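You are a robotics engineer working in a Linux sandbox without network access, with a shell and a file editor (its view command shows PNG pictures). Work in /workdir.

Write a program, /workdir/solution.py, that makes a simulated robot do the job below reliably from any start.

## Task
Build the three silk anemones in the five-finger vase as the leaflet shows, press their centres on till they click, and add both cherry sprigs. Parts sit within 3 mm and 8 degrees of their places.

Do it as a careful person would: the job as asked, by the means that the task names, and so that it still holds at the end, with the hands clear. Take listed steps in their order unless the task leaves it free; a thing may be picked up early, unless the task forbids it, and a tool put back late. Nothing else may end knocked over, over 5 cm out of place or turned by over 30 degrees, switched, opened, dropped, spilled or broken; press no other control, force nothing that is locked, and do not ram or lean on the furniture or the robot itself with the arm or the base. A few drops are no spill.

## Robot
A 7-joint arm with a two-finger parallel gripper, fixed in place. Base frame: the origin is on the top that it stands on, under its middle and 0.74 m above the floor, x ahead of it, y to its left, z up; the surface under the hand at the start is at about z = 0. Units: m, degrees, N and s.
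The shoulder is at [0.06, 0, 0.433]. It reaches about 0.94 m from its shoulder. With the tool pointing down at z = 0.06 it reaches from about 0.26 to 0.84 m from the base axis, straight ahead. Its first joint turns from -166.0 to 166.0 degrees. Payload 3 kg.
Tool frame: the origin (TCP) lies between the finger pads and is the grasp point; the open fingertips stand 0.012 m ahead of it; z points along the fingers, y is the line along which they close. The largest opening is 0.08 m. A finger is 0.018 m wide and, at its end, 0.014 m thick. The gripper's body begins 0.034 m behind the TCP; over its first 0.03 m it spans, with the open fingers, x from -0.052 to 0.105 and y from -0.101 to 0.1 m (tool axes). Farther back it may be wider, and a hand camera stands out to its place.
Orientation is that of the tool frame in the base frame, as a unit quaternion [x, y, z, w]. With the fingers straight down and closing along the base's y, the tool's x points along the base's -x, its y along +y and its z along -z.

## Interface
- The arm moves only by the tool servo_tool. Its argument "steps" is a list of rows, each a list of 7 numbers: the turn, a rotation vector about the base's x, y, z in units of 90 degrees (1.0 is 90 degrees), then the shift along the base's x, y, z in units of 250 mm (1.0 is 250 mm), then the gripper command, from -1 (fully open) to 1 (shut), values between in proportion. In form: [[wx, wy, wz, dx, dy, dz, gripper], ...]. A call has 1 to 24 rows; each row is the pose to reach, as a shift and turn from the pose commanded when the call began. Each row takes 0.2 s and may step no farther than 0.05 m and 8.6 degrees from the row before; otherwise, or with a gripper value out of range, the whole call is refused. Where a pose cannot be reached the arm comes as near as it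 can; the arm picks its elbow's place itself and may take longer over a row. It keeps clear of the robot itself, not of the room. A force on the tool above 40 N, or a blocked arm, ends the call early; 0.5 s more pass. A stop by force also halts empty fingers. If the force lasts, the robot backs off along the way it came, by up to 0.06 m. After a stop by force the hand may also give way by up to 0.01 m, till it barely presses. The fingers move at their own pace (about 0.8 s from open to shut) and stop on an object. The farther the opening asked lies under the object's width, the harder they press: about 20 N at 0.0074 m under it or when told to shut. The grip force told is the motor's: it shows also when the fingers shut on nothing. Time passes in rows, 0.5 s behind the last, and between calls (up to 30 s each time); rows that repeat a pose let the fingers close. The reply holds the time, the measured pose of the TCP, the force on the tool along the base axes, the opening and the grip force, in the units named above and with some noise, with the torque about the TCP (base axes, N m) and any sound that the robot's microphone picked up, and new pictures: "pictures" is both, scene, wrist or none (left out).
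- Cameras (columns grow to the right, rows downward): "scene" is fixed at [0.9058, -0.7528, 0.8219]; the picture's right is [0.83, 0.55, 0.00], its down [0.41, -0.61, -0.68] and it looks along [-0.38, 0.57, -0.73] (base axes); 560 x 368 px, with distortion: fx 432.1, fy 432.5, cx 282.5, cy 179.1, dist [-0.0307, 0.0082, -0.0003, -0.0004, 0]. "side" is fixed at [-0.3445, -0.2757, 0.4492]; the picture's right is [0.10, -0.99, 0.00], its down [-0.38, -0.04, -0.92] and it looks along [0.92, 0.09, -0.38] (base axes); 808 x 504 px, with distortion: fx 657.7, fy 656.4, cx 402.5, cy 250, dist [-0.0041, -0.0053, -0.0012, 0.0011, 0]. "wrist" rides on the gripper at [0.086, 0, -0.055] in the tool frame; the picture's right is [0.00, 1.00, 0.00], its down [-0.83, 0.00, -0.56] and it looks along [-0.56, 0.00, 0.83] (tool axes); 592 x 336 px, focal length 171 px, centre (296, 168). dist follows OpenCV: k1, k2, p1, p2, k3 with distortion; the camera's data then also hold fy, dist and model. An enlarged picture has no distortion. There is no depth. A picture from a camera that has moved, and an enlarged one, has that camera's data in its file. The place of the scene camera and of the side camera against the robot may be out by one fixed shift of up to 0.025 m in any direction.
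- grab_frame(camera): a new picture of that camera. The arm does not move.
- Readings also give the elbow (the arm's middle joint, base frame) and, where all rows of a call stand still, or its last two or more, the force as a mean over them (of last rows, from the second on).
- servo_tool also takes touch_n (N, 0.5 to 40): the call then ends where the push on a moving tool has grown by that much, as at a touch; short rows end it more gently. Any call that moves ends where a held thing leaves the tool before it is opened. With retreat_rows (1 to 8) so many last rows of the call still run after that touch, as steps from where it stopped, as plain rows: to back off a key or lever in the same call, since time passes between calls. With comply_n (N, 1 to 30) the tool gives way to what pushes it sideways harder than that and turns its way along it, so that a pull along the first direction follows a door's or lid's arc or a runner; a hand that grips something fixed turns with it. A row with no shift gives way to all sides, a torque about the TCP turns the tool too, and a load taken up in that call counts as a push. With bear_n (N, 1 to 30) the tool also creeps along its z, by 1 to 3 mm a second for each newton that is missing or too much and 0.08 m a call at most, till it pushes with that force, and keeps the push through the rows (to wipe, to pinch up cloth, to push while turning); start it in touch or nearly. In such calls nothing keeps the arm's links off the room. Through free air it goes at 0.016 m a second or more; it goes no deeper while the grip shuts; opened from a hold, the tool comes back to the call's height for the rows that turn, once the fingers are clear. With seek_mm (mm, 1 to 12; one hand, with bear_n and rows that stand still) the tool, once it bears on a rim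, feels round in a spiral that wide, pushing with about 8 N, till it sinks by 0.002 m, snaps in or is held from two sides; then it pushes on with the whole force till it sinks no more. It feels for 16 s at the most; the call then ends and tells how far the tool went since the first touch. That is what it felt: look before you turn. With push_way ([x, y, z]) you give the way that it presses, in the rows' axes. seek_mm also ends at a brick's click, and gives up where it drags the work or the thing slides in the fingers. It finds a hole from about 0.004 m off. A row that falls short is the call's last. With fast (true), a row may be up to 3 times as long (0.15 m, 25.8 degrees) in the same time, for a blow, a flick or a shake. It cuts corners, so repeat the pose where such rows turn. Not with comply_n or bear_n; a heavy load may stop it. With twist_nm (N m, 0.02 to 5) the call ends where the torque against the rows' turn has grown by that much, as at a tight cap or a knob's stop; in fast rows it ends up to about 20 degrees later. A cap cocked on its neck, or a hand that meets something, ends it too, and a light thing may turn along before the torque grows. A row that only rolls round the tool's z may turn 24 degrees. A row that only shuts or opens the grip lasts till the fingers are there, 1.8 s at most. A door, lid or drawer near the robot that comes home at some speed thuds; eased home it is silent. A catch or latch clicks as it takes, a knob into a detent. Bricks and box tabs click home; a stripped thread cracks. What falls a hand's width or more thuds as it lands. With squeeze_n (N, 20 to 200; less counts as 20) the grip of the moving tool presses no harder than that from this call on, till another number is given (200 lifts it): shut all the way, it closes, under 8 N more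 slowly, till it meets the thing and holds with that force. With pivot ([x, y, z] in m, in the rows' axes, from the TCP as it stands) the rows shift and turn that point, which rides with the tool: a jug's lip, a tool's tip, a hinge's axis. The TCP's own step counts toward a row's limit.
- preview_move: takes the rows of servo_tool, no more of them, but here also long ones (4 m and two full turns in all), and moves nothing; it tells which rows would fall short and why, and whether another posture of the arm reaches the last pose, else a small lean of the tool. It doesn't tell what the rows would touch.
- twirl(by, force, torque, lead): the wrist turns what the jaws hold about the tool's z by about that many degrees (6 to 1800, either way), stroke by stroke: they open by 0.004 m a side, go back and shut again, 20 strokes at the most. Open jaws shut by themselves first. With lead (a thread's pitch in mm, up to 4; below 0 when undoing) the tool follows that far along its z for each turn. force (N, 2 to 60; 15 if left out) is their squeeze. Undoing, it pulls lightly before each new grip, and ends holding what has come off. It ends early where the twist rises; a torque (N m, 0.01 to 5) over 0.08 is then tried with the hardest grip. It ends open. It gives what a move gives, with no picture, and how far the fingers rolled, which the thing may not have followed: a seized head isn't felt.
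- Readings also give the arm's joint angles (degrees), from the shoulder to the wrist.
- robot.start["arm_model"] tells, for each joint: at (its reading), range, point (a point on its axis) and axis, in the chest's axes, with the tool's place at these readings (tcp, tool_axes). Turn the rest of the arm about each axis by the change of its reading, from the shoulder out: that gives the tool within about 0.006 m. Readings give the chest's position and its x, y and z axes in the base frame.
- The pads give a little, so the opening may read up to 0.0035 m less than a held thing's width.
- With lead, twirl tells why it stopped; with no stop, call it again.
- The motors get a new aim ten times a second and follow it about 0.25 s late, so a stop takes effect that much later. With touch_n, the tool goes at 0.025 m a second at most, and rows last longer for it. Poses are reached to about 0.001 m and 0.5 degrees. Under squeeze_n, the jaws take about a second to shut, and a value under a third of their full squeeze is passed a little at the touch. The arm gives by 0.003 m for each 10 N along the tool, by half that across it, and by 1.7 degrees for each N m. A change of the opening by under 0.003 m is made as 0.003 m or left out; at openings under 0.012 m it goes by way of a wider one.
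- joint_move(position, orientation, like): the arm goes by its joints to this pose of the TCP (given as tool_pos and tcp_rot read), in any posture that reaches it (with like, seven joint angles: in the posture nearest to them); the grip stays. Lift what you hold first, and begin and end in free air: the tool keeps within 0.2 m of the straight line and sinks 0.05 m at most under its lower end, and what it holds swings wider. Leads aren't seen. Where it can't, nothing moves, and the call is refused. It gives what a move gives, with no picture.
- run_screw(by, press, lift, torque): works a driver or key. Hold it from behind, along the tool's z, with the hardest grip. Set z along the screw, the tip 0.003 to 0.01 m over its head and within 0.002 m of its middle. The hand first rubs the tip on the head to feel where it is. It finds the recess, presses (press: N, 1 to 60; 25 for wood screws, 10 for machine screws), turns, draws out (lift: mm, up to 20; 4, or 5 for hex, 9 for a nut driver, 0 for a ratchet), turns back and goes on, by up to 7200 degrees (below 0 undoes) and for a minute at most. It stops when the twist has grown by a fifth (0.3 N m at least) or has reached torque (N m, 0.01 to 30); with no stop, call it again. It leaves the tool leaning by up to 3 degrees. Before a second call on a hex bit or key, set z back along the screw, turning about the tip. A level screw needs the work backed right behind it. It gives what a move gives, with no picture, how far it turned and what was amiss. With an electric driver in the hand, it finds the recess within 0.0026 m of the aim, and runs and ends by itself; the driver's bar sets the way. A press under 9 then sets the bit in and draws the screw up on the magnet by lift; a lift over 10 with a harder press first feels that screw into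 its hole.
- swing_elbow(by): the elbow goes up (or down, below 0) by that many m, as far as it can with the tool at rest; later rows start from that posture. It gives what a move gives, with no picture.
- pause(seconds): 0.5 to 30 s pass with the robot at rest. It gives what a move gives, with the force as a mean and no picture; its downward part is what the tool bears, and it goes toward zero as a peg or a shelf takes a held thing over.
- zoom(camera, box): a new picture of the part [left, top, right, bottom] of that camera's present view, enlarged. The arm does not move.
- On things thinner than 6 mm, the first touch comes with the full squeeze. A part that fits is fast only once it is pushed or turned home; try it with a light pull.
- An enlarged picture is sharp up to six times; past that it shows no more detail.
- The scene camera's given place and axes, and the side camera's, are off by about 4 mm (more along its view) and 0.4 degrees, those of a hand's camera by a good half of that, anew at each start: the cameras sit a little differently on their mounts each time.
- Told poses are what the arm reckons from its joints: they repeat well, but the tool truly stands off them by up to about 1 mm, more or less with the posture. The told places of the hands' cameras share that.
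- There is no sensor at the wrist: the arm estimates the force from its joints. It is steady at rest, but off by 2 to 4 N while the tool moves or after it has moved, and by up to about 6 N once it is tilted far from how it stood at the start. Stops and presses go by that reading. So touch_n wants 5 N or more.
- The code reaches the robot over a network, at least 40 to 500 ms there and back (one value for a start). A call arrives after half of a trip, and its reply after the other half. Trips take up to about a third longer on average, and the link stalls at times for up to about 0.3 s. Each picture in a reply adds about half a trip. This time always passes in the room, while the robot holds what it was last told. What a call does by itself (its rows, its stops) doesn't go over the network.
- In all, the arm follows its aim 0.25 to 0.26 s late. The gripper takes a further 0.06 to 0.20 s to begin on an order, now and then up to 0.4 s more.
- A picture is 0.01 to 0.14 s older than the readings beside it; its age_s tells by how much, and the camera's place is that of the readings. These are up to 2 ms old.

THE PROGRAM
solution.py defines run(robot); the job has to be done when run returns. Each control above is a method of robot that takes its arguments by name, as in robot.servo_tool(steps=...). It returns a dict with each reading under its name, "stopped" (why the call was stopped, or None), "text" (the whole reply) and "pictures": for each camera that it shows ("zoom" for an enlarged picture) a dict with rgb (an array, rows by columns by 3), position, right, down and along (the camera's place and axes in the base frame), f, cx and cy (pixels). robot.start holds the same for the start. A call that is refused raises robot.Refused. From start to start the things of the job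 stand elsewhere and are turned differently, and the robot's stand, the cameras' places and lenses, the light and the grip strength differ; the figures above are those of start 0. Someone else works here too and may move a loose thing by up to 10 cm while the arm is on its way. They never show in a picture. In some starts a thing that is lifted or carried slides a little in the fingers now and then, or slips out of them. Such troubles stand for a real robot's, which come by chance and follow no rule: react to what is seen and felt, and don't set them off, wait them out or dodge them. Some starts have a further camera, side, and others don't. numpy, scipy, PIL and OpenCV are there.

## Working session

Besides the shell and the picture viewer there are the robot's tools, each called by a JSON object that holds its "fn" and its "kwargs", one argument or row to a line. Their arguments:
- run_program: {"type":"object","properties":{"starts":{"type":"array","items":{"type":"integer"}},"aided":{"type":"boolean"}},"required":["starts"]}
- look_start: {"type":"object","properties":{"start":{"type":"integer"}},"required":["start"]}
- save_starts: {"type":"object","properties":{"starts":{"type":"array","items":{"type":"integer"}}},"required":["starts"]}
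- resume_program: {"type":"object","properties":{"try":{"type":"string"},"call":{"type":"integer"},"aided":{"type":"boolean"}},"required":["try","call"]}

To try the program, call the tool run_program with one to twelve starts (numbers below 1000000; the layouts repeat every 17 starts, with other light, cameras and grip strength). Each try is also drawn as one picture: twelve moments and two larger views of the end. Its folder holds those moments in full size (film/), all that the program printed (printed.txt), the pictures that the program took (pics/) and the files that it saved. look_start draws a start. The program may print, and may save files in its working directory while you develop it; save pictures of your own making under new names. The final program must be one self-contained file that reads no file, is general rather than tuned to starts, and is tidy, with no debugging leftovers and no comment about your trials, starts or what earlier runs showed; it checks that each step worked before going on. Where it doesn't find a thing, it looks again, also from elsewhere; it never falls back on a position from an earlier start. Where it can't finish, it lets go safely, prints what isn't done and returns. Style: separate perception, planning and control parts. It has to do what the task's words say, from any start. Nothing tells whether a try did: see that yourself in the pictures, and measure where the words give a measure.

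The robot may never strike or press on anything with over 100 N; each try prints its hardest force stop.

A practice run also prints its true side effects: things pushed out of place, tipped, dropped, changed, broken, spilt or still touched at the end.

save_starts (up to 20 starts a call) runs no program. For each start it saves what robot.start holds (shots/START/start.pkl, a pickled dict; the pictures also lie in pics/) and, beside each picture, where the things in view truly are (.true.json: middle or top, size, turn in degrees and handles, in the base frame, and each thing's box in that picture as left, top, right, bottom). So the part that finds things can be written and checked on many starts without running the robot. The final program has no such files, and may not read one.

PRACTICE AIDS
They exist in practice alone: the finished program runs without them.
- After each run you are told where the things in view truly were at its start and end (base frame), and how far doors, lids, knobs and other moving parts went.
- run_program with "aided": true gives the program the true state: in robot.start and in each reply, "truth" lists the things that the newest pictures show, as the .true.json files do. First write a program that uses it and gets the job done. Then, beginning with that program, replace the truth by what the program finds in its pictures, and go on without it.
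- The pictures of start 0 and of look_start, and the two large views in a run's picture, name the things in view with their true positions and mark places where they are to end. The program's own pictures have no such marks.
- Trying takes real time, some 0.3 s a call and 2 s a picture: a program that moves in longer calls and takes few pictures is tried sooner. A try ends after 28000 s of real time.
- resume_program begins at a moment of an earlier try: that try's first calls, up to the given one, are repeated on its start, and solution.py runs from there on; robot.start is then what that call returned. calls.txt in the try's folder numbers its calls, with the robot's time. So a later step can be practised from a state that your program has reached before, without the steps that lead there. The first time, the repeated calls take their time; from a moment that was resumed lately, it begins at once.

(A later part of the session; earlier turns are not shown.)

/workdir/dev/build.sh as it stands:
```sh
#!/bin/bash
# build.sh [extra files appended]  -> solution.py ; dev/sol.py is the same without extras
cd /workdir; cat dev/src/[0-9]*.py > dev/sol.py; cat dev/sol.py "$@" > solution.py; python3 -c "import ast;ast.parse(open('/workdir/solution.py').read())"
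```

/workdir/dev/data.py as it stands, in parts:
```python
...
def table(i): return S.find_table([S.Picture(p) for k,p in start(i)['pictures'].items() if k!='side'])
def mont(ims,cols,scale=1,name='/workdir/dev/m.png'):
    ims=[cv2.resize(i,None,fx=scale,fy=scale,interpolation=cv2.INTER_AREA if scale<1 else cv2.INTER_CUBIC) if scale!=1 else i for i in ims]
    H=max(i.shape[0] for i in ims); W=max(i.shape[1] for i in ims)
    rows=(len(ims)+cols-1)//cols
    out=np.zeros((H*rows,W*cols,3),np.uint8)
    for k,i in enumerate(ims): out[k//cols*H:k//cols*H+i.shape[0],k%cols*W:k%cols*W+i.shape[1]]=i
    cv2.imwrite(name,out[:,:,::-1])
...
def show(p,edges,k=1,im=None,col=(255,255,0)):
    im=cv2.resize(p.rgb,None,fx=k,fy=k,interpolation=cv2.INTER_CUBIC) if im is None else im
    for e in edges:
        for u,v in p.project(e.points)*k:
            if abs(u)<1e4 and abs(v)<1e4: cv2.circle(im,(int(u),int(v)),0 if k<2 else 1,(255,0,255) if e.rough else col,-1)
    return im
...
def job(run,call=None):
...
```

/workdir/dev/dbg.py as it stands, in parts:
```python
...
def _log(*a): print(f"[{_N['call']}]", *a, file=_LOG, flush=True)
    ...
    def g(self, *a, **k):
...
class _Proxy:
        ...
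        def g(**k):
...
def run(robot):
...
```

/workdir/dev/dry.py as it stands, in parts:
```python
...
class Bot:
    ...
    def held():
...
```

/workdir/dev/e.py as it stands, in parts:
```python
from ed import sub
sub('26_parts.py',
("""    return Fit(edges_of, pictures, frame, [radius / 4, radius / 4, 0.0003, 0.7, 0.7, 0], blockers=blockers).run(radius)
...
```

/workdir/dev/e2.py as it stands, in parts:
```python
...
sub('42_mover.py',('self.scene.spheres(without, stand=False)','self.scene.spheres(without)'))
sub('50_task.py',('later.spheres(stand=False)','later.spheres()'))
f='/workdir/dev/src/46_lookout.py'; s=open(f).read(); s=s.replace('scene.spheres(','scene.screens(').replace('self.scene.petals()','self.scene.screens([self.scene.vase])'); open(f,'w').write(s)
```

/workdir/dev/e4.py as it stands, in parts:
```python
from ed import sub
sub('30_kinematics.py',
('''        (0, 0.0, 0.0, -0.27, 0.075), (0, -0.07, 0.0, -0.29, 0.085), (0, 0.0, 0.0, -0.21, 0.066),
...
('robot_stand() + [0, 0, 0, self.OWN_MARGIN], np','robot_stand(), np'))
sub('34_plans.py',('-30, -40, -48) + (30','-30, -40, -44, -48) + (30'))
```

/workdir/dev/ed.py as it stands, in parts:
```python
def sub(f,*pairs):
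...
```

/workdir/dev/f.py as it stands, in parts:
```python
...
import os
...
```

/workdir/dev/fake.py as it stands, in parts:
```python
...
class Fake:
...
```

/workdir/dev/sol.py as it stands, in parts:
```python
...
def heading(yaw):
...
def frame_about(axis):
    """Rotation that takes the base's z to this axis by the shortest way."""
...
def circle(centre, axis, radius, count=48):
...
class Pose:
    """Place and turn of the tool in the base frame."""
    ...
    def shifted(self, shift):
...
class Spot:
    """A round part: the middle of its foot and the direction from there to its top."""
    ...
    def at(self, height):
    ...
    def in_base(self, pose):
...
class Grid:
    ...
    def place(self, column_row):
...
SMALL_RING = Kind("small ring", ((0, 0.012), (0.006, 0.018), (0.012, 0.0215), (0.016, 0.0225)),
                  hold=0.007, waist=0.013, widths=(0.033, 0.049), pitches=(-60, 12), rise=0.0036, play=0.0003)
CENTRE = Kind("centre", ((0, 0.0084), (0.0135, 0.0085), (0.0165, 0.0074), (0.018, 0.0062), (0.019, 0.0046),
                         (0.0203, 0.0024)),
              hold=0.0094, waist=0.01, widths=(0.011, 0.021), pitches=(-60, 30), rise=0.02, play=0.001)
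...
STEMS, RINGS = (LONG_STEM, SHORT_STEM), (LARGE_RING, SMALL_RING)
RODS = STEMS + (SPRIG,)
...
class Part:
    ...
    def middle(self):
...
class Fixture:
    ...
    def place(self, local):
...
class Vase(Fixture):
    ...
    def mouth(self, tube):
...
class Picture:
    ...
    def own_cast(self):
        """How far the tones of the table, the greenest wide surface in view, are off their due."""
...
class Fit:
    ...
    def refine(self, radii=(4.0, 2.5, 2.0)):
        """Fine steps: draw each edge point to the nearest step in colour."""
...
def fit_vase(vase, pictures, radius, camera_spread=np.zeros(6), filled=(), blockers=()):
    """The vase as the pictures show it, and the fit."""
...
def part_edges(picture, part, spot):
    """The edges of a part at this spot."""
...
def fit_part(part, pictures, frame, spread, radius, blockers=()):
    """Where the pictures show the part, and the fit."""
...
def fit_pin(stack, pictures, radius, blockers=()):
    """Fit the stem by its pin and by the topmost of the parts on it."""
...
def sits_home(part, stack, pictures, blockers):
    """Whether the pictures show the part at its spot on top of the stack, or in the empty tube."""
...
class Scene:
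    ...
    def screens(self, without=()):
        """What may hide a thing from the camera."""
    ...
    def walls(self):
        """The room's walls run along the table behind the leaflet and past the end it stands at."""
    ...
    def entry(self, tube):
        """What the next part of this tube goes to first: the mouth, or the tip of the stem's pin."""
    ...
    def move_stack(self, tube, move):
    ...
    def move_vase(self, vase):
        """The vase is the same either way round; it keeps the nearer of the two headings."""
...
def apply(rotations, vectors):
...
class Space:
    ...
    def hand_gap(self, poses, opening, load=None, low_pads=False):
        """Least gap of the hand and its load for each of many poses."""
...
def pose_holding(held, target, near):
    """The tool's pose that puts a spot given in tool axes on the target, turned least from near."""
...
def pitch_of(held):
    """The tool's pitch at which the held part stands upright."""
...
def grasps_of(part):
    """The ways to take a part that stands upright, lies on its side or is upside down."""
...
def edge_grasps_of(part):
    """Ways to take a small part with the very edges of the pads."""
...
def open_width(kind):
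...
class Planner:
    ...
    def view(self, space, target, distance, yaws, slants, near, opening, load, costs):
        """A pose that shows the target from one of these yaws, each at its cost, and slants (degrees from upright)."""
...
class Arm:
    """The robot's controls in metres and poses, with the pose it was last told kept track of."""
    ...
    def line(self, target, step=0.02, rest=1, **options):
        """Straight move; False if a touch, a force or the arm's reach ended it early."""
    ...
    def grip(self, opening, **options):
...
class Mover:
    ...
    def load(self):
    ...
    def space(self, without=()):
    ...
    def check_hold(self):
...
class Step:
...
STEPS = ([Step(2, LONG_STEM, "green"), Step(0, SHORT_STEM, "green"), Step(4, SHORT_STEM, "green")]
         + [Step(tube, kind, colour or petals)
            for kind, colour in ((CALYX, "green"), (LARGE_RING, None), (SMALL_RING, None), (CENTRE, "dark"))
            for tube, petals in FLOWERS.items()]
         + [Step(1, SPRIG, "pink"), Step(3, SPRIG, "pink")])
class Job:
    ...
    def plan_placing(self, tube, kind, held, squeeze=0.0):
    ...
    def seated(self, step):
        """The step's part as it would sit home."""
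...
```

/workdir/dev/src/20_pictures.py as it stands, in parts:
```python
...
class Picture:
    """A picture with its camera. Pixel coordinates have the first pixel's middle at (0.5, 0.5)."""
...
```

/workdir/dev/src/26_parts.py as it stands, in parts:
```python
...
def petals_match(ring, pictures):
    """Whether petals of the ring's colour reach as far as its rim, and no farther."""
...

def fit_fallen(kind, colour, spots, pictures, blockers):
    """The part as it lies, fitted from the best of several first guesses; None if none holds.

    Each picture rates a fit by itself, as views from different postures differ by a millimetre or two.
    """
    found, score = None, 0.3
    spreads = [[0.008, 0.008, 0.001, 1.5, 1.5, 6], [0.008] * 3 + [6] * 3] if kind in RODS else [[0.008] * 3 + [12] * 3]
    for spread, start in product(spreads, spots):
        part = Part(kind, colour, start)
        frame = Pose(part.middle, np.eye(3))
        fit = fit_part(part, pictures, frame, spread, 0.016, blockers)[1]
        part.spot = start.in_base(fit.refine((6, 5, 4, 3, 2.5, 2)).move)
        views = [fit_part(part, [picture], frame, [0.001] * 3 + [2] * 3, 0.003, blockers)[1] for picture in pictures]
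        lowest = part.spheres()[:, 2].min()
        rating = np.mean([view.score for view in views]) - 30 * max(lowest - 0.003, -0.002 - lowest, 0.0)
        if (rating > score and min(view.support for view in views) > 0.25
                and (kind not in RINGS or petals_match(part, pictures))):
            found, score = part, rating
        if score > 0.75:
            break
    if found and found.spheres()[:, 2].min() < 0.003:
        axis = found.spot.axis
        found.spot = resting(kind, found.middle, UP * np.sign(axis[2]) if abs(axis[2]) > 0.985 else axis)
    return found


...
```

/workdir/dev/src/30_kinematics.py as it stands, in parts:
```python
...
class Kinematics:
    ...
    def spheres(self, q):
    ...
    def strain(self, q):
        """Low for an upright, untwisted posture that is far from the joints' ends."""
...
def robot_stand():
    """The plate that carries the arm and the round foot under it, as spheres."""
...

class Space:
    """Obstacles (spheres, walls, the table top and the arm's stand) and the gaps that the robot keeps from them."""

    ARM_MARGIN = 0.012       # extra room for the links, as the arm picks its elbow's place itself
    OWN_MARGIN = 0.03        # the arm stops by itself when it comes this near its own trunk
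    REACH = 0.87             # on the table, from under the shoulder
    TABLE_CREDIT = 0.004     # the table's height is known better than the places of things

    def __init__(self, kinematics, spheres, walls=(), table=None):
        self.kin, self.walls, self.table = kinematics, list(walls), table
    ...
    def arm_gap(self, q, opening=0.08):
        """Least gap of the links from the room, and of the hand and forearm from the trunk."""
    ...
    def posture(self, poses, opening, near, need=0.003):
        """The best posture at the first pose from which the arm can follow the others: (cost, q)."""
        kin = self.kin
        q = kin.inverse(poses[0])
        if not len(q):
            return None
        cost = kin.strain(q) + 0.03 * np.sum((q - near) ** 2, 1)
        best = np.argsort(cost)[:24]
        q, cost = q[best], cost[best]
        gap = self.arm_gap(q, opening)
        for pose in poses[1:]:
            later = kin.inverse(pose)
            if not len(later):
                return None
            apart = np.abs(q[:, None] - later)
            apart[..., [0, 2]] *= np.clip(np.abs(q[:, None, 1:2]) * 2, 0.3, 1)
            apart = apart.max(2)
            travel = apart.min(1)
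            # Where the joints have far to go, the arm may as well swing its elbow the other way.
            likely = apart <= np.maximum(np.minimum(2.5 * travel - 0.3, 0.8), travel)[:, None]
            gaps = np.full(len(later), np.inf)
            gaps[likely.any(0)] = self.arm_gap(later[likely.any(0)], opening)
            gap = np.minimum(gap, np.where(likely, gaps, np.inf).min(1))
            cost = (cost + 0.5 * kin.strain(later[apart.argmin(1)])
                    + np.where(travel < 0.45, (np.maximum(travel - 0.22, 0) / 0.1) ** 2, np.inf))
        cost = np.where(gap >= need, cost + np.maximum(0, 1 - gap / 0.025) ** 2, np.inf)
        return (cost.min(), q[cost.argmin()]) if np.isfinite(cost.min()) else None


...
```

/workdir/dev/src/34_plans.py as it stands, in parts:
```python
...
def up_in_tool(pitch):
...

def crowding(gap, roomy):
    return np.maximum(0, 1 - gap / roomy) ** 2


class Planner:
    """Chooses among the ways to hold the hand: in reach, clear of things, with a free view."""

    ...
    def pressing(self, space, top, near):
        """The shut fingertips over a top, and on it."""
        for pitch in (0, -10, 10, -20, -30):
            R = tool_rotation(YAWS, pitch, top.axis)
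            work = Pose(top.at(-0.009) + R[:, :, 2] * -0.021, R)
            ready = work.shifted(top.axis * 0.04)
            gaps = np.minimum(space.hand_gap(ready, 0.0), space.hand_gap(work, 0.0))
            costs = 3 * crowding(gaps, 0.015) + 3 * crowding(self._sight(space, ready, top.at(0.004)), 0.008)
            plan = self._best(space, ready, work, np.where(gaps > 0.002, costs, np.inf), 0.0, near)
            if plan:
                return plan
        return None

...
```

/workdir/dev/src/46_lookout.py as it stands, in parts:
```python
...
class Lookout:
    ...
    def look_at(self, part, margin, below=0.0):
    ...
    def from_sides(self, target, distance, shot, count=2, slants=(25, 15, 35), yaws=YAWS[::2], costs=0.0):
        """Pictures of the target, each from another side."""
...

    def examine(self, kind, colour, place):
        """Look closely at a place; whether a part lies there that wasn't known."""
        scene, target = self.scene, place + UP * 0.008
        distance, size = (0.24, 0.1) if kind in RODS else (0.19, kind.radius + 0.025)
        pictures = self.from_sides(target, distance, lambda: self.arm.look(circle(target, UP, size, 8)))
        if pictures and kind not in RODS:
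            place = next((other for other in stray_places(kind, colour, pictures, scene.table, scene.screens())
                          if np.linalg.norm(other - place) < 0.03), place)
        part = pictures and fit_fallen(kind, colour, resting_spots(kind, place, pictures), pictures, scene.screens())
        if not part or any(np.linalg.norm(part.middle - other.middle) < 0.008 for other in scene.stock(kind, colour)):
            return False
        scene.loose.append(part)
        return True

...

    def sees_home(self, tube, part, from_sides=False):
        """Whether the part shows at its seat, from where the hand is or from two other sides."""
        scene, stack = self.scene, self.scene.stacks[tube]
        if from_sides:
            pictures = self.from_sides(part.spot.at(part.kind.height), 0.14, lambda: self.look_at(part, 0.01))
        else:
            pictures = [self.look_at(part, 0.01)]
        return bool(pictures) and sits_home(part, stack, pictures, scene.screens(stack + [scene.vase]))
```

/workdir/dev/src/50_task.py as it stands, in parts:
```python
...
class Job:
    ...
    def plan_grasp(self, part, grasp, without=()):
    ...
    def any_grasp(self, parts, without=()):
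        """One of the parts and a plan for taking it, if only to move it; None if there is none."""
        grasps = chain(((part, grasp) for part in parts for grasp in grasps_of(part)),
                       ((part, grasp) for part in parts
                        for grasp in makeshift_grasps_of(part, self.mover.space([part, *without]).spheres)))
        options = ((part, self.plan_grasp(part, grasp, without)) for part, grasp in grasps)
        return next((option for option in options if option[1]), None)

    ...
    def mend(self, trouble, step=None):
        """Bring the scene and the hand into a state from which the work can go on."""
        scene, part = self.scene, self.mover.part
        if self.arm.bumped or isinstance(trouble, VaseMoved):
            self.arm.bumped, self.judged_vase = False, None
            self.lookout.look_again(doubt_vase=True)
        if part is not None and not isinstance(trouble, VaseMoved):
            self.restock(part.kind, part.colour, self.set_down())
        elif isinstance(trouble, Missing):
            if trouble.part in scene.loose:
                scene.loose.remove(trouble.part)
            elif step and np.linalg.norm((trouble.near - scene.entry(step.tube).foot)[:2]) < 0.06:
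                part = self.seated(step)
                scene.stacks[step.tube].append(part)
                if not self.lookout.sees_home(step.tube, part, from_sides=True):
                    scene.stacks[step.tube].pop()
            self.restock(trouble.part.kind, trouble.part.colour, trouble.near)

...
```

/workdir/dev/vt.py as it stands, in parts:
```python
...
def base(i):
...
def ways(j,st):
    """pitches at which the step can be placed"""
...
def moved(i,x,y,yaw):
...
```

```bash
cd /workdir/dev; python3 - <<'E'
from ed import sub
sub('30_kinematics.py',
('''        if not len(q):
            return None
        cost = kin.strain(q) + 0.03 * np.sum((q - near) ** 2, 1)
        best = np.argsort(cost)[:24]
        q, cost = q[best], cost[best]
        gap = self.arm_gap(q, opening)
''','''        if not len(q):
            return None
        cost, gap = kin.strain(q) + 0.03 * np.sum((q - near) ** 2, 1), self.arm_gap(q, opening)
        best = [i for i in np.argsort(cost) if gap[i] >= need][:24]
        if not best:
            return None
        q, cost, gap = q[best], cost[best], gap[best]
'''),
('''cost + np.maximum(0, 1 - gap / 0.025) ** 2, np.inf)''','''cost + crowding(gap, 0.025) + 5 * crowding(gap, 0.015), np.inf)'''),
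('''class Space:
''','''def crowding(gap, roomy):
    return np.maximum(0, 1 - gap / roomy) ** 2


class Space:
'''))
sub('34_plans.py',
('''def crowding(gap, roomy):
    return np.maximum(0, 1 - gap / roomy) ** 2


''',''),
('''for pitch in (0, -10, 10, -20, -30):''','''for pitch in (0, -10, 10, -20, 20, -30, 30):'''))
E
cd ..; dev/build.sh dev/dbg.py; cd dev; cat > vs.py <<'E'
from vt import *
from scipy.spatial.distance import cdist
def sweep(i):
    j=base(i); s=j.scene; v0=s.vase; others=s.spheres([v0]); others=np.vstack([others,S.robot_stand()])
    for a in np.radians(np.arange(0,360,45)+(i%3)*15):
        v=S.Vase(v0.middle+0.1*S.heading(a),v0.yaw); sp=v.spheres()
        fixed=np.vstack([s.rack.spheres(),s.leaflet.spheres(),S.robot_stand()])
        if (cdist(sp[:,:3],fixed[:,:3])-fixed[:,3]-sp[:,3:]).min()<0.01: continue
        room=s.table.room(v.place([[-.11,0,0],[.11,0,0]])).min()
        if room<0.03: continue
        s.move_vase(v); s.stacks=[[] for _ in range(5)]; loose=s.loose; s.loose=[]; out=[]
        for st in S.STEPS:
            if st.tube!=2 and st.kind not in (S.CALYX,S.LARGE_RING):
                if not next(ways(j,st),None): out.append(f'{st.kind.name[:5]}{st.tube}')
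            if st.kind in S.RODS:
                h=S.Spot(-S.up_in_tool(42)*st.kind.waist,S.up_in_tool(42))
                if not j.plan_placing(st.tube,st.kind,h,0.002): out.append(f'(lying {st.kind.name[:5]}{st.tube})')
            part=j.seated(st); s.stacks[st.tube].append(part)
            if st.kind is S.CENTRE and not j.planner.pressing(j.mover.space([s.stacks[st.tube][0],part]),S.Spot(part.spot.at(S.CENTRE.height),part.spot.axis),j.arm.q): out.append(f'press{st.tube}')
        s.stacks=[[] for _ in range(5)]; s.loose=loose
        w=s.walls()[0]
        print(i,round(np.degrees(a)),v.middle[:2].round(3),round(np.degrees(v.yaw)),'wall',round(min((s.vase.mouth(t).foot-w[0])@w[1] for t in (0,4))*1e3),*out,flush=True)
for i in map(int,sys.argv[1:]): sweep(i)
E
export OMP_NUM_THREADS=1 OPENBLAS_NUM_THREADS=1; (python3 vs.py 0 2 4 6 8 10 12 14 16 > vs_a.txt 2>&1 &) ; (python3 vs.py 1 3 5 7 9 11 13 15 > vs_b.txt 2>&1 &); cat > plain.py <<'E'
"""pictures of a plain run, by call number"""
from data import *
import json,g,fake
class Run:
    def __init__(s,run):
        s.T={c:f for c,t,f in g.table(run)}; s.i=int(run.split('start')[1])%17
        s.mount=S.Arm(fake.Fake(s.i)).mount; s.err=np.zeros(6); s.cast=None
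    def pic(s,c,opening=0.08):
        f=s.T[c]; d=json.load(open(f[:-4]+'.json')); d['rgb']=cv2.imread(f)[:,:,::-1].copy()
        p=S.Picture(d); R=p.R@s.mount.R.T
        return S.Picture(d,s.err,S.Pose(p.eye-R@s.mount.p,R),opening,s.cast)
E
sed -n '/^class Picture/,$p' src/20_pictures.py; cat ../runs/082_start1011/pics/003_zoom.json | tr -d ' \n' | cut -c1-600
```

```text
class Picture:
    """A picture with its camera. Pixel coordinates have the first pixel's middle at (0.5, 0.5)."""

    def __init__(self, data, error=None, tool=None, opening=None, cast=None):
        self.data, self.tool, self.opening, self.cast = data, tool, opening, cast
        self.rgb = np.asarray(data["rgb"])
        self.size = np.array(self.rgb.shape[1::-1], float)
        self.focal = np.array([data["f"], data.get("fy", data["f"])], float)
        self.centre = np.array([data["cx"], data["cy"]], float)
        self.dist = data.get("dist")
        self._colours = {}
        u, _, v = np.linalg.svd(np.stack([data["right"], data["down"], data["along"]], 1))
        self.told = Pose(np.array(data["position"], float), u @ v)
        self.correct(np.zeros(6) if error is None else error)

    def correct(self, error):
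        """Apply the camera's mounting error: a shift and a turn in its own axes."""
        self.error, self.eye, self.R = error, self.told.to_base(error[:3]), self.told.R @ turn(error[3:])
        return self

    def project(self, points):
        local = (np.asarray(points) - self.eye) @ self.R
        xy = local[..., :2] / np.maximum(local[..., 2:], 1e-4)
        if self.dist is not None:
            k1, k2, p1, p2, k3 = self.dist
            x, y = np.moveaxis(np.clip(xy, -1.6, 1.6), -1, 0)
            r2 = x * x + y * y
            xy = xy * (1 + r2 * (k1 + r2 * (k2 + r2 * k3)))[..., None] + np.stack(
                [2 * p1 * x * y + p2 * (r2 + 2 * x * x), p1 * (r2 + 2 * y * y) + 2 * p2 * x * y], -1)
        return self.centre + self.focal * xy

    def rays(self, uv):
        xy = (np.asarray(uv) - self.centre) / self.focal
        return unit(np.concatenate([xy, np.ones_like(xy[..., :1])], -1) @ self.R.T)

    def on_plane(self, uv, point, normal=UP):
        rays = self.rays(uv)
        return self.eye + rays * (((point - self.eye) @ normal) / (rays @ normal))[..., None]

    def inside(self, uv, border=1.0):
        return np.all((uv > border) & (uv < self.size - border), -1)

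    def scale(self, point):
        """Pixels for a metre at this point."""
        return self.focal[0] / max((point - self.eye) @ self.R[:, 2], 1e-3)

    def sample(self, image, uv):
        """Values of an image of this picture's size at many places."""
        flat = np.clip(np.reshape(uv, (-1, 2)) - 0.5, -9, 9000).astype(np.float32)
        count, width = len(flat), 512
        flat = np.resize(flat, (-(-max(count, 1) // width), width, 2))
        values = cv2.remap(image, flat, None, cv2.INTER_LINEAR, borderMode=cv2.BORDER_REPLICATE)
        return values.reshape((-1,) + image.shape[2:])[:count].reshape(np.shape(uv)[:-1] + image.shape[2:])

    def behind_hand(self, points, grow=0.0006):
        """Which points the robot's own fingers or hand cover in this picture."""
        hidden = np.zeros(np.shape(points)[:-1], bool)
        if self.tool is None:
            return hidden
        eye = self.tool.to_tool(self.eye)
        way = self.tool.to_tool(points) - eye
        way = np.where(np.abs(way) < 1e-9, 1e-9, way)
        for low, high in hand_boxes(self.opening)[:7]:
            a, b = (low - grow - eye) / way, (high + grow - eye) / way
            enter, leave = np.minimum(a, b).max(-1), np.maximum(a, b).min(-1)
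            hidden |= (enter < leave) & (enter > 0) & (enter < 1)
        return hidden

    def mask_of(self, spheres, grow):
        """An image that is 1 where the spheres show."""
        mask = np.zeros(self.rgb.shape[:2], np.float32)
        depths = (spheres[:, :3] - self.eye) @ self.R[:, 2]
        for uv, radius, depth in zip(self.project(spheres[:, :3]), spheres[:, 3] + grow, depths):
            if depth > 0.03:
                cv2.circle(mask, (int(uv[0]), int(uv[1])), int(radius * self.focal[0] / depth + 0.5), 1, -1)
        return mask

    @cached_property
    def smooth(self):
        return cv2.GaussianBlur(self.rgb.astype(np.float32), (0, 0), 0.7)

    @cached_property
    def raw_tones(self):
        """Log of green over red, of blue over green and of the brightest channel."""
        logs = np.log(self.smooth + 4)
        return np.dstack([logs[..., 1] - logs[..., 0], logs[..., 2] - logs[..., 1], logs.max(2)])

    def own_cast(self):
        """How far the tones of the table, the greenest wide surface in view, are off their due."""
        a, b = self.raw_tones[..., 0], self.raw_tones[..., 1]
        teal = (a > 0.05) & (np.abs(b) < 0.22) & (a + b > -0.06)
        if teal.mean() < 0.03:
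            return np.zeros(3)
        teal &= a > np.percentile(a[teal], 85) - 0.1
        return np.array([np.median(a[teal]) - 0.22, np.median(b[teal]) + 0.05, 0.0])

    @cached_property
    def tones(self):
        return (self.raw_tones - (self.own_cast() if self.cast is None else self.cast)).astype(np.float32)

    def colour(self, name):
        """1 where the picture clearly has this colour, 0 where it clearly has not."""
        if name not in self._colours:
            margins = COLOURS[name](self.tones[..., 0], self.tones[..., 1])
            self._colours[name] = np.clip(0.5 + np.minimum.reduce(margins) / 2, 0, 1).astype(np.float32)
        return self._colours[name]

    def colour_at(self, name, points, unseen=np.nan):
        uv = self.project(points)
        return np.where(self.inside(uv), self.sample(self.colour(name), uv), unseen)
{"position":[0.4895,0.1351,0.5197],"right":[-0.9998,0.0198,-0.0001],"down":[0.0183,0.9264,0.376],"along":[0.0075,0.3759,-0.9266],"f":266.4,"cx":295.7,"cy":262.1,"age_s":0.023}
```

```bash
cd /workdir; for x in 030_start18:778 034_start20:313 034_start21:390 034_start21:557 040_start21:305 047_start94:357 074_start193:294 047_start89:425; do r=${x%:*}; c=${x#*:}; echo "== $x"; awk -v a=$((c-8)) -v b=$((c)) -F'[][]' '$2>=a && $2<=b' runs/$r/log.txt | grep -E "fit|left" | cut -c1-150 | tail -4; done; ls runs/030_start18/*.pkl | wc -l
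```

```text
== 030_start18:778
[771]   fit sits_home<sees_home [193] sup 0.49 vis 1.00 [-0.82  0.24  5.12] [ 1.11 -3.53  0.  ]
[773]   fit sits_home<sees_home [194] sup 0.31 vis 0.99 [-0.68  0.15  7.32] [ 0.59 -1.43  0.  ]
[778]   fit sits_home<sees_home [195, 196] sup 0.32 vis 1.06 [-3.54 -0.67  0.87] [3.38 1.51 0.  ] [0.31 0.33]
== 034_start20:313
[305]   fit fit_part<still_held [89] sup 0.91 vis 0.90 [0.19 0.03 0.29] [0.29 0.15 0.  ]
[308]   fit sits_home<sees_home [90] sup 0.86 vis 0.64 [-1.11  0.29 -3.84] [-0.61 -1.08  0.  ]
[313]   fit sits_home<sees_home [91, 92] sup 0.13 vis 0.66 [ 0.88  0.66 -1.36] [0.05 0.33 0.  ] [0.16 0.1 ]
== 034_start21:390
[385]   fit sits_home<sees_home [113] sup 0.86 vis 0.63 [ 0.74  0.15 -3.66] [1.22 0.82 0.  ]
[390]   fit sits_home<sees_home [114, 115] sup 0.15 vis 0.70 [-2.24 -1.   -5.47] [ 0.23 -1.45  0.  ] [0.13 0.17]
== 034_start21:557
[549]   fit fit_part<still_held [170] sup 0.76 vis 0.84 [ 0.11 -0.19 -0.08] [-0.59 -0.19  0.  ]
[552]   fit sits_home<sees_home [171] sup 0.61 vis 0.68 [ 1.83 -1.31 -5.82] [2.07 1.74 0.  ]
[557]   fit sits_home<sees_home [172, 173] sup 0.13 vis 0.72 [-0.77  0.55  4.47] [-0.12 -0.42  0.  ] [0.19 0.07]
== 040_start21:305
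[300]    ~ stopped: the held thing left the tool; the commanded pose is now the measured one F [-0.7 -0.9 -2.9]
[305]   fit sits_home<sees_home [85, 86] sup 0.26 vis 0.60 [-0.53  0.42 -3.99] [ 0.28 -0.59  0.  ] [0.28 0.24]
== 047_start94:357
[350]   fit fit_part<<genexpr> [97] sup 0.78 vis 1.00 [ 0.26 -3.46  5.99] [-1.87 -0.11  0.  ]
[350]   fit fit_part<<genexpr> [97] sup 0.78 vis 1.00 [ 0.23 -3.08 -1.17] [-1.8   0.21  0.  ]
[357]   fit sits_home<sees_home [98, 99] sup 0.08 vis 0.74 [-1.03  2.56 -1.  ] [-1.05 -0.45  0.  ] [0.13 0.04]
== 074_start193:294
[286]   fit fit_part<still_held [67] sup 0.74 vis 1.00 [-0.14 -0.36 -0.04] [-0.15  0.22  0.  ]
[289]   fit sits_home<sees_home [68] sup 0.15 vis 0.62 [-0.45 -0.01  2.8 ] [ 0.27 -0.13  0.  ]
[294]   fit sits_home<sees_home [69, 70] sup 0.16 vis 0.75 [ 0.84  1.65 -7.69] [-0.53  0.32  0.  ] [0.17 0.16]
== 047_start89:425
[418]   fit fit_part<<genexpr> [116] sup 0.24 vis 1.00 [-0.44 -0.96 -6.85] [ 3.08 -0.54  0.  ]
[418]   fit fit_part<<genexpr> [116] sup 0.77 vis 0.86 [-0.06 -3.43  0.54] [-0.43 -0.46  0.  ]
[425]   fit sits_home<sees_home [117, 118] sup 0.81 vis 0.66 [-0.33  0.15 -4.91] [-0.67 -1.06  0.  ] [0.76 0.86]
291
```

```bash
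cd /workdir/dev; python3 f.py 6 0.6 30_18:p195,p196 34_20:p91,p92 34_21:p114,p115,p172,p173 40_21:p85,p86 47_94:p98,p99 74_193:p69,p70 47_89:p117,p118
```

```text
(no output)
```

View /workdir/dev/m.png

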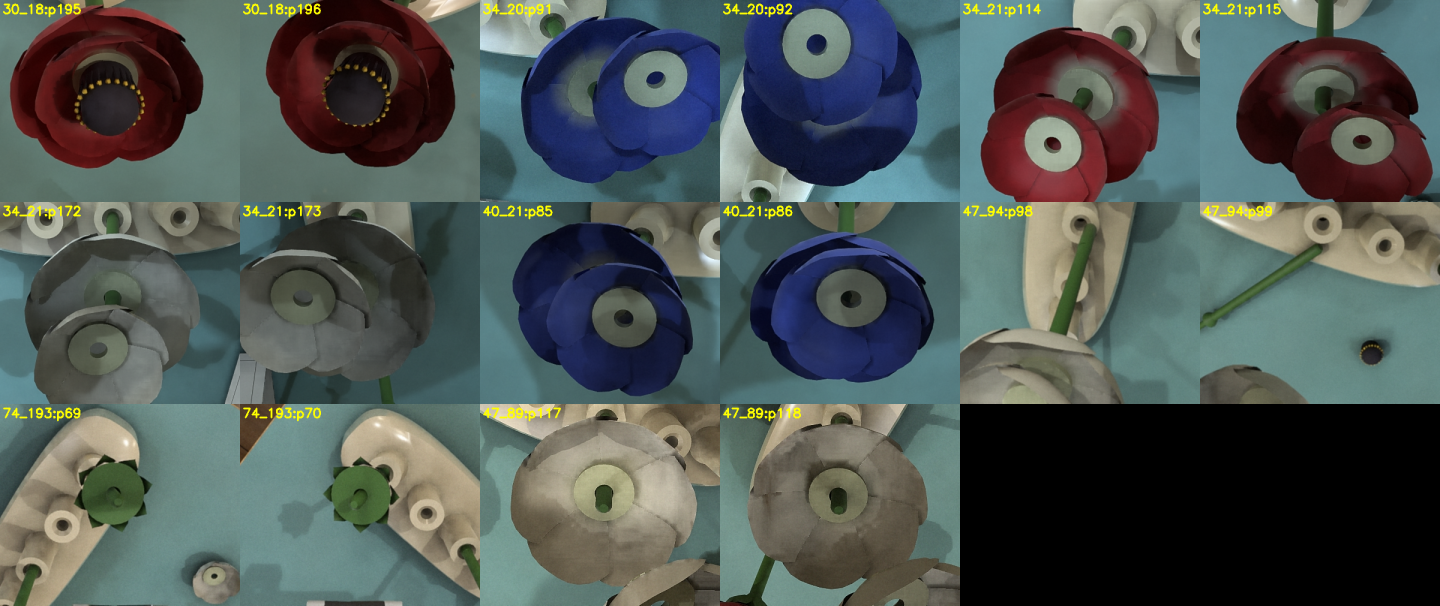

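```bash
cd /workdir/dev; cat > perch.py <<'E'
from vt import *
import plain
def state_before(run,call):
    fs=[int(f[-8:-4]) for f in glob.glob(f'/workdir/runs/{run}/state*.pkl')]
    return job(run,max(f for f in fs if f<=call))
def cases():
    for run,call,tube,col,ns in (('034_start20',313,4,'blue',(91,92)),('034_start21',390,0,'red',(114,115)),('034_start21',557,2,'white',(172,173)),('040_start21',305,4,'blue',(85,86)),('047_start89',425,2,'white',(117,118))):
        j=state_before(run,call); yield run,j,tube,col,[pic(run,n) for n in ns]
    j=moved(8,0.46,-0.0805,13); r=plain.Run('082_start1011'); s=j.scene
    s.loose=[]
    cal=[c for c in sorted(r.T)][6:10]; P=[r.pic(c) for c in cal]
    v,fit=S.fit_vase(s.vase,P,0.012,np.array([0.003]*3+[0.12]*3)); s.move_vase(v); r.err=fit.camera_error; r.cast=np.median([r.pic(c).own_cast() for c in sorted(r.T)[:6]],0)
    tube=int(np.argmax([s.vase.mouth(t).foot[0] for t in range(5)]))
    for k,c in ((S.SHORT_STEM,'green'),(S.CALYX,'green'),(S.LARGE_RING,'blue')): s.stacks[tube].append(j.seated(S.Step(tube,k,c)))
    f=S.fit_pin(s.stacks[tube],[r.pic(440,0.043)],0.005); s.move_stack(tube,f.move)
    yield '082_1011',j,tube,'blue',[r.pic(445),r.pic(447)]
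if __name__=='__main__':
  ims=[]
  for run,j,tube,col,P in cases():
    s=j.scene; stack=s.stacks[tube]; below=stack[-1]; bl=s.screens(stack+[s.vase]); F=S.frame_about(below.spot.axis)
    seat=j.seated(S.Step(tube,S.SMALL_RING,col)); print(run,below,'home?',S.sits_home(seat,stack+[seat],P,bl)); t=time.time(); res=[]
    for foot in [below.spot.at(0.016),*S.circle(below.spot.at(0.016),below.spot.axis,0.02,8)]:
        part=S.Part(S.SMALL_RING,col,S.Spot(foot,below.spot.axis)); frame=S.Pose(part.middle,np.eye(3))
        fit=S.fit_part(part,P,frame,[0.008]*3+[12]*3,0.016,bl)[1]
        part.spot=part.spot.in_base(fit.refine((6,5,4,3,2.5,2)).move)
        views=[S.fit_part(part,[p],frame,[0.001]*3+[2]*3,0.003,bl)[1] for p in P]
        res.append((np.mean([v.score for v in views]),[round(v.support,2) for v in views],((part.spot.foot-below.spot.foot)@F*1e3).round(1),(part.spot.axis@F).round(2),part))
    res.sort(key=lambda r:-r[0])
    for r in res[:3]: print('   %.2f'%r[0],*map(float,r[1]),*r[2:4])
    ims+=[show(p,S.part_edges(p,res[0][4],res[0][4].spot))[:,96:496] for p in P]
  mont(ims,6,0.6)
E
OMP_NUM_THREADS=1 python3 perch.py; cat vs_a.txt vs_b.txt
```

```text
034_start20 blue large ring home? False
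   0.97 0.97 0.96 [-14.5  14.   14.3] [ 0.09 -0.12  0.99]
   0.97 0.97 0.96 [-14.5  14.   14.3] [ 0.09 -0.12  0.99]
   0.97 0.97 0.96 [-14.5  14.   14.3] [ 0.09 -0.12  0.99]
034_start21 red large ring home? False
   0.98 0.97 0.98 [16.2 -9.3 12.9] [-0.09  0.04  0.99]
   0.97 0.96 0.98 [16.2 -9.3 12.9] [-0.09  0.04  0.99]
   0.97 0.96 0.98 [16.2 -9.3 12.9] [-0.09  0.04  0.99]
034_start21 white large ring home? False
   0.78 0.83 0.74 [18.1 -5.3 13.6] [0.02 0.16 0.99]
   0.78 0.83 0.74 [18.1 -5.3 13.6] [0.02 0.16 0.99]
   0.33 0.46 0.19 [ 5.3 -0.  -1.6] [-0.13  0.01  0.99]
040_start21 blue large ring home? False
   0.97 0.97 0.97 [ -2.2 -10.1  15.1] [ 0.02 -0.05  1.  ]
   0.97 0.97 0.97 [ -2.2 -10.1  15.1] [ 0.02 -0.05  1.  ]
   0.96 0.96 0.97 [ -2.2 -10.1  15.1] [ 0.02 -0.05  1.  ]
047_start89 white large ring home? False
   0.76 0.72 0.79 [-0.4 -0.2 -1.1] [-0.03  0.01  1.  ]
   0.76 0.72 0.79 [-0.4 -0.2 -1.1] [-0.03  0.01  1.  ]
   0.75 0.72 0.77 [-0.4 -0.2 -1.1] [-0.03  0.01  1.  ]
082_1011 blue large ring home? True
   0.97 0.98 0.97 [ 24.3 -11.8  10.1] [-0.35  0.17  0.92]
   0.96 0.98 0.95 [ 24.3 -11.8  10. ] [-0.35  0.17  0.92]
   0.49 0.46 0.52 [ 0.9 -0.1  2.4] [ 0.06 -0.13  0.99]
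0 0 [ 0.514 -0.091] 113 wall 244
0 45 [ 0.485 -0.02 ] 113 wall 173
0 90 [0.414 0.009] 113 wall 144 (lying sprig3)
0 135 [ 0.343 -0.02 ] 113 wall 173 (lying sprig3)
0 180 [ 0.314 -0.091] 113 wall 244 (lying sprig3)
0 225 [ 0.343 -0.162] 113 wall 314 (lying sprig3)
0 270 [ 0.414 -0.191] 113 wall 344
0 315 [ 0.485 -0.162] 113 wall 314
2 30 [ 0.481 -0.229] 89 wall 419
2 75 [ 0.42  -0.183] 89 wall 373
4 105 [0.498 0.165] 91 wall 177 (lying sprig3)
4 285 [ 0.55  -0.028] 91 wall 370
4 330 [0.611 0.018] 91 wall 322
6 0 [ 0.46  -0.308] 87 wall 454
1 105 [ 0.501 -0.082] 122 wall 382
1 150 [ 0.44  -0.128] 122 wall 336
1 195 [ 0.43  -0.204] 122 wall 260
1 240 [ 0.477 -0.265] 122 wall 199
1 285 [ 0.553 -0.275] 122 wall 188
1 330 [ 0.614 -0.228] 122 wall 234
3 0 [ 0.551 -0.011] 95 wall 208 (lying sprig3)
3 45 [0.521 0.06 ] 95 wall 137 (lying sprig3)
3 90 [0.451 0.089] 95 wall 108 (lying sprig3)
3 135 [0.38 0.06] 95 wall 137 (lying sprig3)
3 270 [ 0.451 -0.111] 95 wall 308
3 315 [ 0.521 -0.082] 95 wall 278
5 30 [0.657 0.441] 131 wall 395
5 75 [0.596 0.488] 131 wall 319
5 120 [0.521 0.478] 131 wall 273
5 165 [0.474 0.417] 131 wall 284
```

View /workdir/dev/m.png

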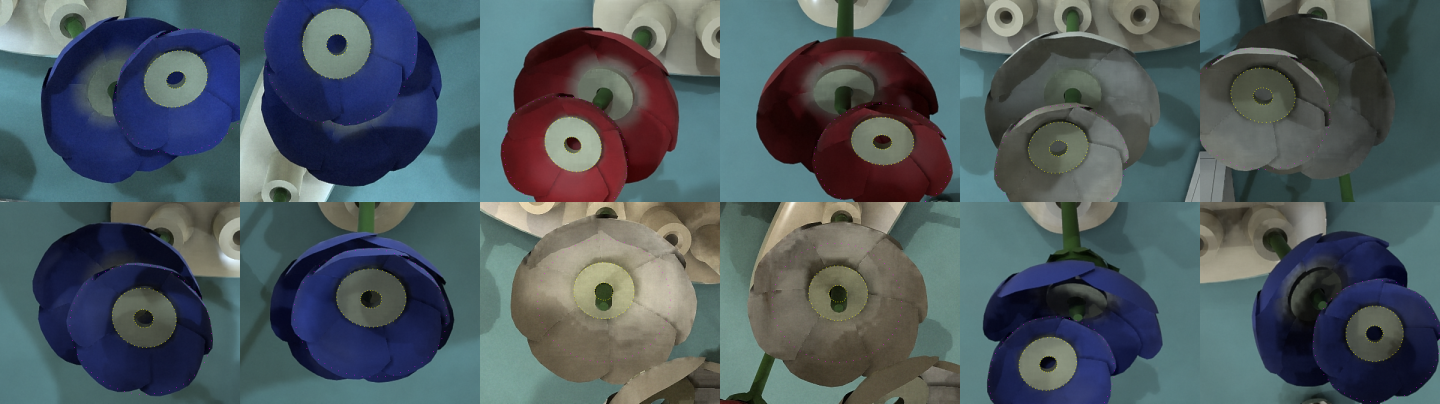

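```bash
cd /workdir/dev; python3 - <<'E'
from ed import sub
sub('26_parts.py',
(('def fit_fallen(','    if found and found.spheres()'),'''def fit_freely(part, pictures, spread, blockers):
    """Move the part from a rough guess to where the pictures show it; how well they bear that out.

    Each picture rates the fit by itself, as views from different postures differ by a millimetre or two.
    """
    frame = Pose(part.middle, np.eye(3))
    fit = fit_part(part, pictures, frame, spread, 0.016, blockers)[1]
    part.spot = part.spot.in_base(fit.refine((6, 5, 4, 3, 2.5, 2)).move)
    views = [fit_part(part, [picture], frame, [0.001] * 3 + [2] * 3, 0.003, blockers)[1] for picture in pictures]
    return np.mean([view.score for view in views]) * (min(view.support for view in views) > 0.25)


def fit_perched(seated, pictures, blockers):
    """The part as it lies on its flower, off its seat; None if it doesn't show there."""
    above, axis = seated.spot.at(0.01), seated.spot.axis
    parts = [replace(seated, spot=Spot(foot, axis)) for foot in (above, *circle(above, axis, seated.kind.radius, 8))]
    ratings = [fit_freely(part, pictures, [0.008] * 3 + [12] * 3, blockers)
               * (np.linalg.norm(part.middle - seated.middle) > 0.009) for part in parts]
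    return parts[np.argmax(ratings)] if max(ratings) > 0.55 else None


def fit_fallen(kind, colour, spots, pictures, blockers):
    """The part as it lies on the table, fitted from the best of several first guesses; None if none holds."""
    found, score = None, 0.3
    spreads = [[0.008, 0.008, 0.001, 1.5, 1.5, 6], [0.008] * 3 + [6] * 3] if kind in RODS else [[0.008] * 3 + [12] * 3]
    for spread, start in product(spreads, spots):
        part = Part(kind, colour, start)
        rating = fit_freely(part, pictures, spread, blockers)
        lowest = part.spheres()[:, 2].min()
        rating -= 30 * max(lowest - 0.003, -0.002 - lowest, 0.0)
        if rating > score and (kind not in RINGS or petals_match(part, pictures)):
            found, score = part, rating
        if score > 0.75:
            break
'''))
E
cat ed.py; sed -n '/^def fit_fallen/,/^# ===/p' src/26_parts.py | tail -12
```

```text
def sub(f,*pairs):
    f='/workdir/dev/src/'+f if '/' not in f else f
    s=open(f).read()
    for a,b in pairs:
        if isinstance(a,tuple):
            i=s.index(a[0]); j=s.index(a[1],i) if a[1] else len(s); s=s[:i]+b+s[j:]
        else:
            assert s.count(a)==1,(f,a,s.count(a)); s=s.replace(a,b)
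    open(f,'w').write(s)
        rating -= 30 * max(lowest - 0.003, -0.002 - lowest, 0.0)
        if rating > score and (kind not in RINGS or petals_match(part, pictures)):
            found, score = part, rating
        if score > 0.75:
            break
    if found and found.spheres()[:, 2].min() < 0.003:
        axis = found.spot.axis
        found.spot = resting(kind, found.middle, UP * np.sign(axis[2]) if abs(axis[2]) > 0.985 else axis)
    return found


# ======================================================================================
```

```bash
cd /workdir/dev; python3 - <<'E'
from ed import sub
sub('46_lookout.py',
(('    def sees_home(',None),'''    def sees_home(self, tube, part):
        """Whether the part shows at its seat."""
        scene, stack = self.scene, self.scene.stacks[tube]
        return sits_home(part, stack, [self.look_at(part, 0.01)], scene.screens(stack + [scene.vase]))
'''),
('''    def examine(self, kind, colour, place):''','''    def look_in_vase(self, tube, seated):
        """Look for a part that has left the hand near its seat: it may sit there, or lie on the flower."""
        scene, stack = self.scene, self.scene.stacks[tube]
        blockers = scene.screens(stack + [scene.vase])
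        stack.append(seated)     # the hand keeps clear of it while it looks
        try:
            pictures = self.from_sides(seated.spot.at(seated.kind.height), 0.15, lambda: self.look_at(seated, 0.018))
        finally:
            stack.pop()
        perched = pictures and stack and fit_perched(seated, pictures, blockers)
        if perched:
            scene.loose.append(perched)
        elif pictures and sits_home(seated, stack, pictures, blockers):
            stack.append(seated)

    def examine(self, kind, colour, place):'''))
sub('50_task.py',
('''                part = self.seated(step)
                scene.stacks[step.tube].append(part)
                if not self.lookout.sees_home(step.tube, part, from_sides=True):
                    scene.stacks[step.tube].pop()
''','''                self.lookout.look_in_vase(step.tube, self.seated(step))
'''))
E
cat >> dbg.py <<'E'
_fp = fit_perched
def fit_perched(seated, *a):
    f = _fp(seated, *a); _log("!! PERCHED", seated.kind.name, f and ((f.middle - seated.middle) * 1000, f.spot.axis)); return f
E
cd ..; dev/build.sh dev/dbg.py; cd dev; cat > perch2.py <<'E'
from perch import *
for run,j,tube,col,P in cases():
    s=j.scene; stack=s.stacks[tube]; bl=s.screens(stack+[s.vase]); st=S.Step(tube,S.SMALL_RING,col); t=time.time()
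    part=S.fit_perched(j.seated(st),P,bl); print(run,part and ((part.middle-j.seated(st).middle)*1e3).round(1),round(time.time()-t,1))
    if not part: continue
    s.loose=[p for p in s.loose if not(p.kind is st.kind and p.colour==col)]+[part]
    sp=j.mover.space([part])
    def gaps(g):
        R=g.turns; work=S.Pose(part.spot.foot-S.apply(R,g.held.foot),R); return round(float(sp.hand_gap(work,S.open_width(part.kind),low_pads=True).max()*1e3),1)
    print('   ',[(round(S.pitch_of(g.held)),gaps(g),(pl:=j.plan_grasp(part,g)) and round(float(pl.cost),1)) for g in S.grasps_of(part)])
    print('   makeshift',sum(bool(j.plan_grasp(part,g)) for g in S.edge_grasps_of(part)))
E
OMP_NUM_THREADS=1 python3 perch2.py
```

```text
034_start20 [-13.9  15.3   6. ] 3.3
    [(0, 2.0, None), (-10, 4.5, 2.3), (10, 4.5, 2.3), (-20, 6.2, 2.2), (20, 6.2, 2.2), (-30, 6.2, 2.0), (-40, 6.6, 1.6), (-44, 6.9, 1.6), (-48, 7.4, 1.5)]
   makeshift 31
034_start21 [ 15.5 -11.1   6.2] 3.6
    [(0, 2.6, None), (-10, 4.1, 2.4), (10, 4.1, 2.1), (-20, 5.6, 2.1), (20, 5.6, 1.7), (-30, 6.1, 1.9), (-40, 6.2, 2.1), (-44, 6.7, 2.2), (-48, 7.1, 2.2)]
   makeshift 42
034_start21 [18.3 -4.1  9.5] 3.3
    [(0, 6.3, 1.5), (-10, 7.1, 1.7), (10, 7.1, 1.4), (-20, 7.8, 1.6), (20, 7.8, 1.2), (-30, 7.2, 1.8), (-40, 7.1, 1.9), (-44, 7.4, 1.9), (-48, 7.6, 2.0)]
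   makeshift 42
040_start21 [-1.9 -7.2 13.6] 3.1
    [(0, 5.7, 1.7), (-10, 6.0, 1.7), (10, 6.0, 1.5), (-20, 6.1, 1.7), (20, 6.1, 1.5), (-30, 6.1, 1.6), (-40, 6.0, 1.7), (-44, 6.1, 1.9), (-48, 6.1, 2.0)]
   makeshift 42
047_start89 None 3.3
082_1011 [ 22.3 -10.3   0.4] 2.9
    [(0, 2.2, None), (-10, 2.6, None), (10, 2.6, None), (-20, 3.3, 4.2), (20, 3.3, 6.4), (-30, 4.0, 4.0), (-40, 4.3, 7.4), (-44, 3.7, 7.8), (-48, 2.3, None)]
   makeshift 40
```

```bash
cd /workdir; cat > dev/inj.py <<'E'

_ins = Job.insert
_DONE, _RND = set(), np.random.default_rng()
def _insert(self, tube, entry, depth, wary):
    arm, mover, kind = self.arm, self.mover, self.mover.part.kind
    if (kind is SMALL_RING or kind is CENTRE and tube != 0) and (tube, kind) not in _DONE:
        _DONE.add((tube, kind))
        level = pose_holding(mover.held, entry, arm.pose.R)
        above = level.shifted(entry.axis * ((arm.pose.p - level.p) @ entry.axis))
        share = _RND.uniform(0, 0.6)
        arm.line(arm.aim.shifted((above.p - arm.aim.p) * share - entry.axis * 0.008))
        _log('!! INJECT', tube, kind.name, round(share, 2), (level.p - arm.aim.p) * 1e3)
        arm.grip(open_width(kind)); arm.slipped = True; mover.check_hold()
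    return _ins(self, tube, entry, depth, wary)
Job.insert = _insert
STEPS[:] = STEPS[:-2]
E
dev/build.sh dev/dbg.py dev/inj.py; cat dev/vs_a.txt dev/vs_b.txt | awk 'NF>8' | tail -n +9
```

```text
12 0 [ 0.494 -0.004] 101 wall 202 (lying sprig3)
12 45 [0.465 0.066] 101 wall 131 (lying sprig3)
12 90 [0.394 0.096] 101 wall 102 (lying sprig3)
12 135 [0.323 0.066] 101 wall 132 (lying sprig3)
12 180 [ 0.294 -0.004] 101 wall 202 (lying sprig3)
3 0 [ 0.551 -0.011] 95 wall 208 (lying sprig3)
3 45 [0.521 0.06 ] 95 wall 137 (lying sprig3)
3 90 [0.451 0.089] 95 wall 108 (lying sprig3)
3 135 [0.38 0.06] 95 wall 137 (lying sprig3)
7 285 [ 0.406 -0.3  ] 11 wall 513
9 0 [ 0.538 -0.24 ] 171 wall 457
9 45 [ 0.509 -0.17 ] 171 wall 386
9 90 [ 0.438 -0.14 ] 171 wall 357
9 270 [ 0.438 -0.34 ] 171 wall 557
13 60 [ 0.41 -0.09] 97 wall 236 (lying sprig3)
13 105 [ 0.334 -0.08 ] 97 wall 226
```

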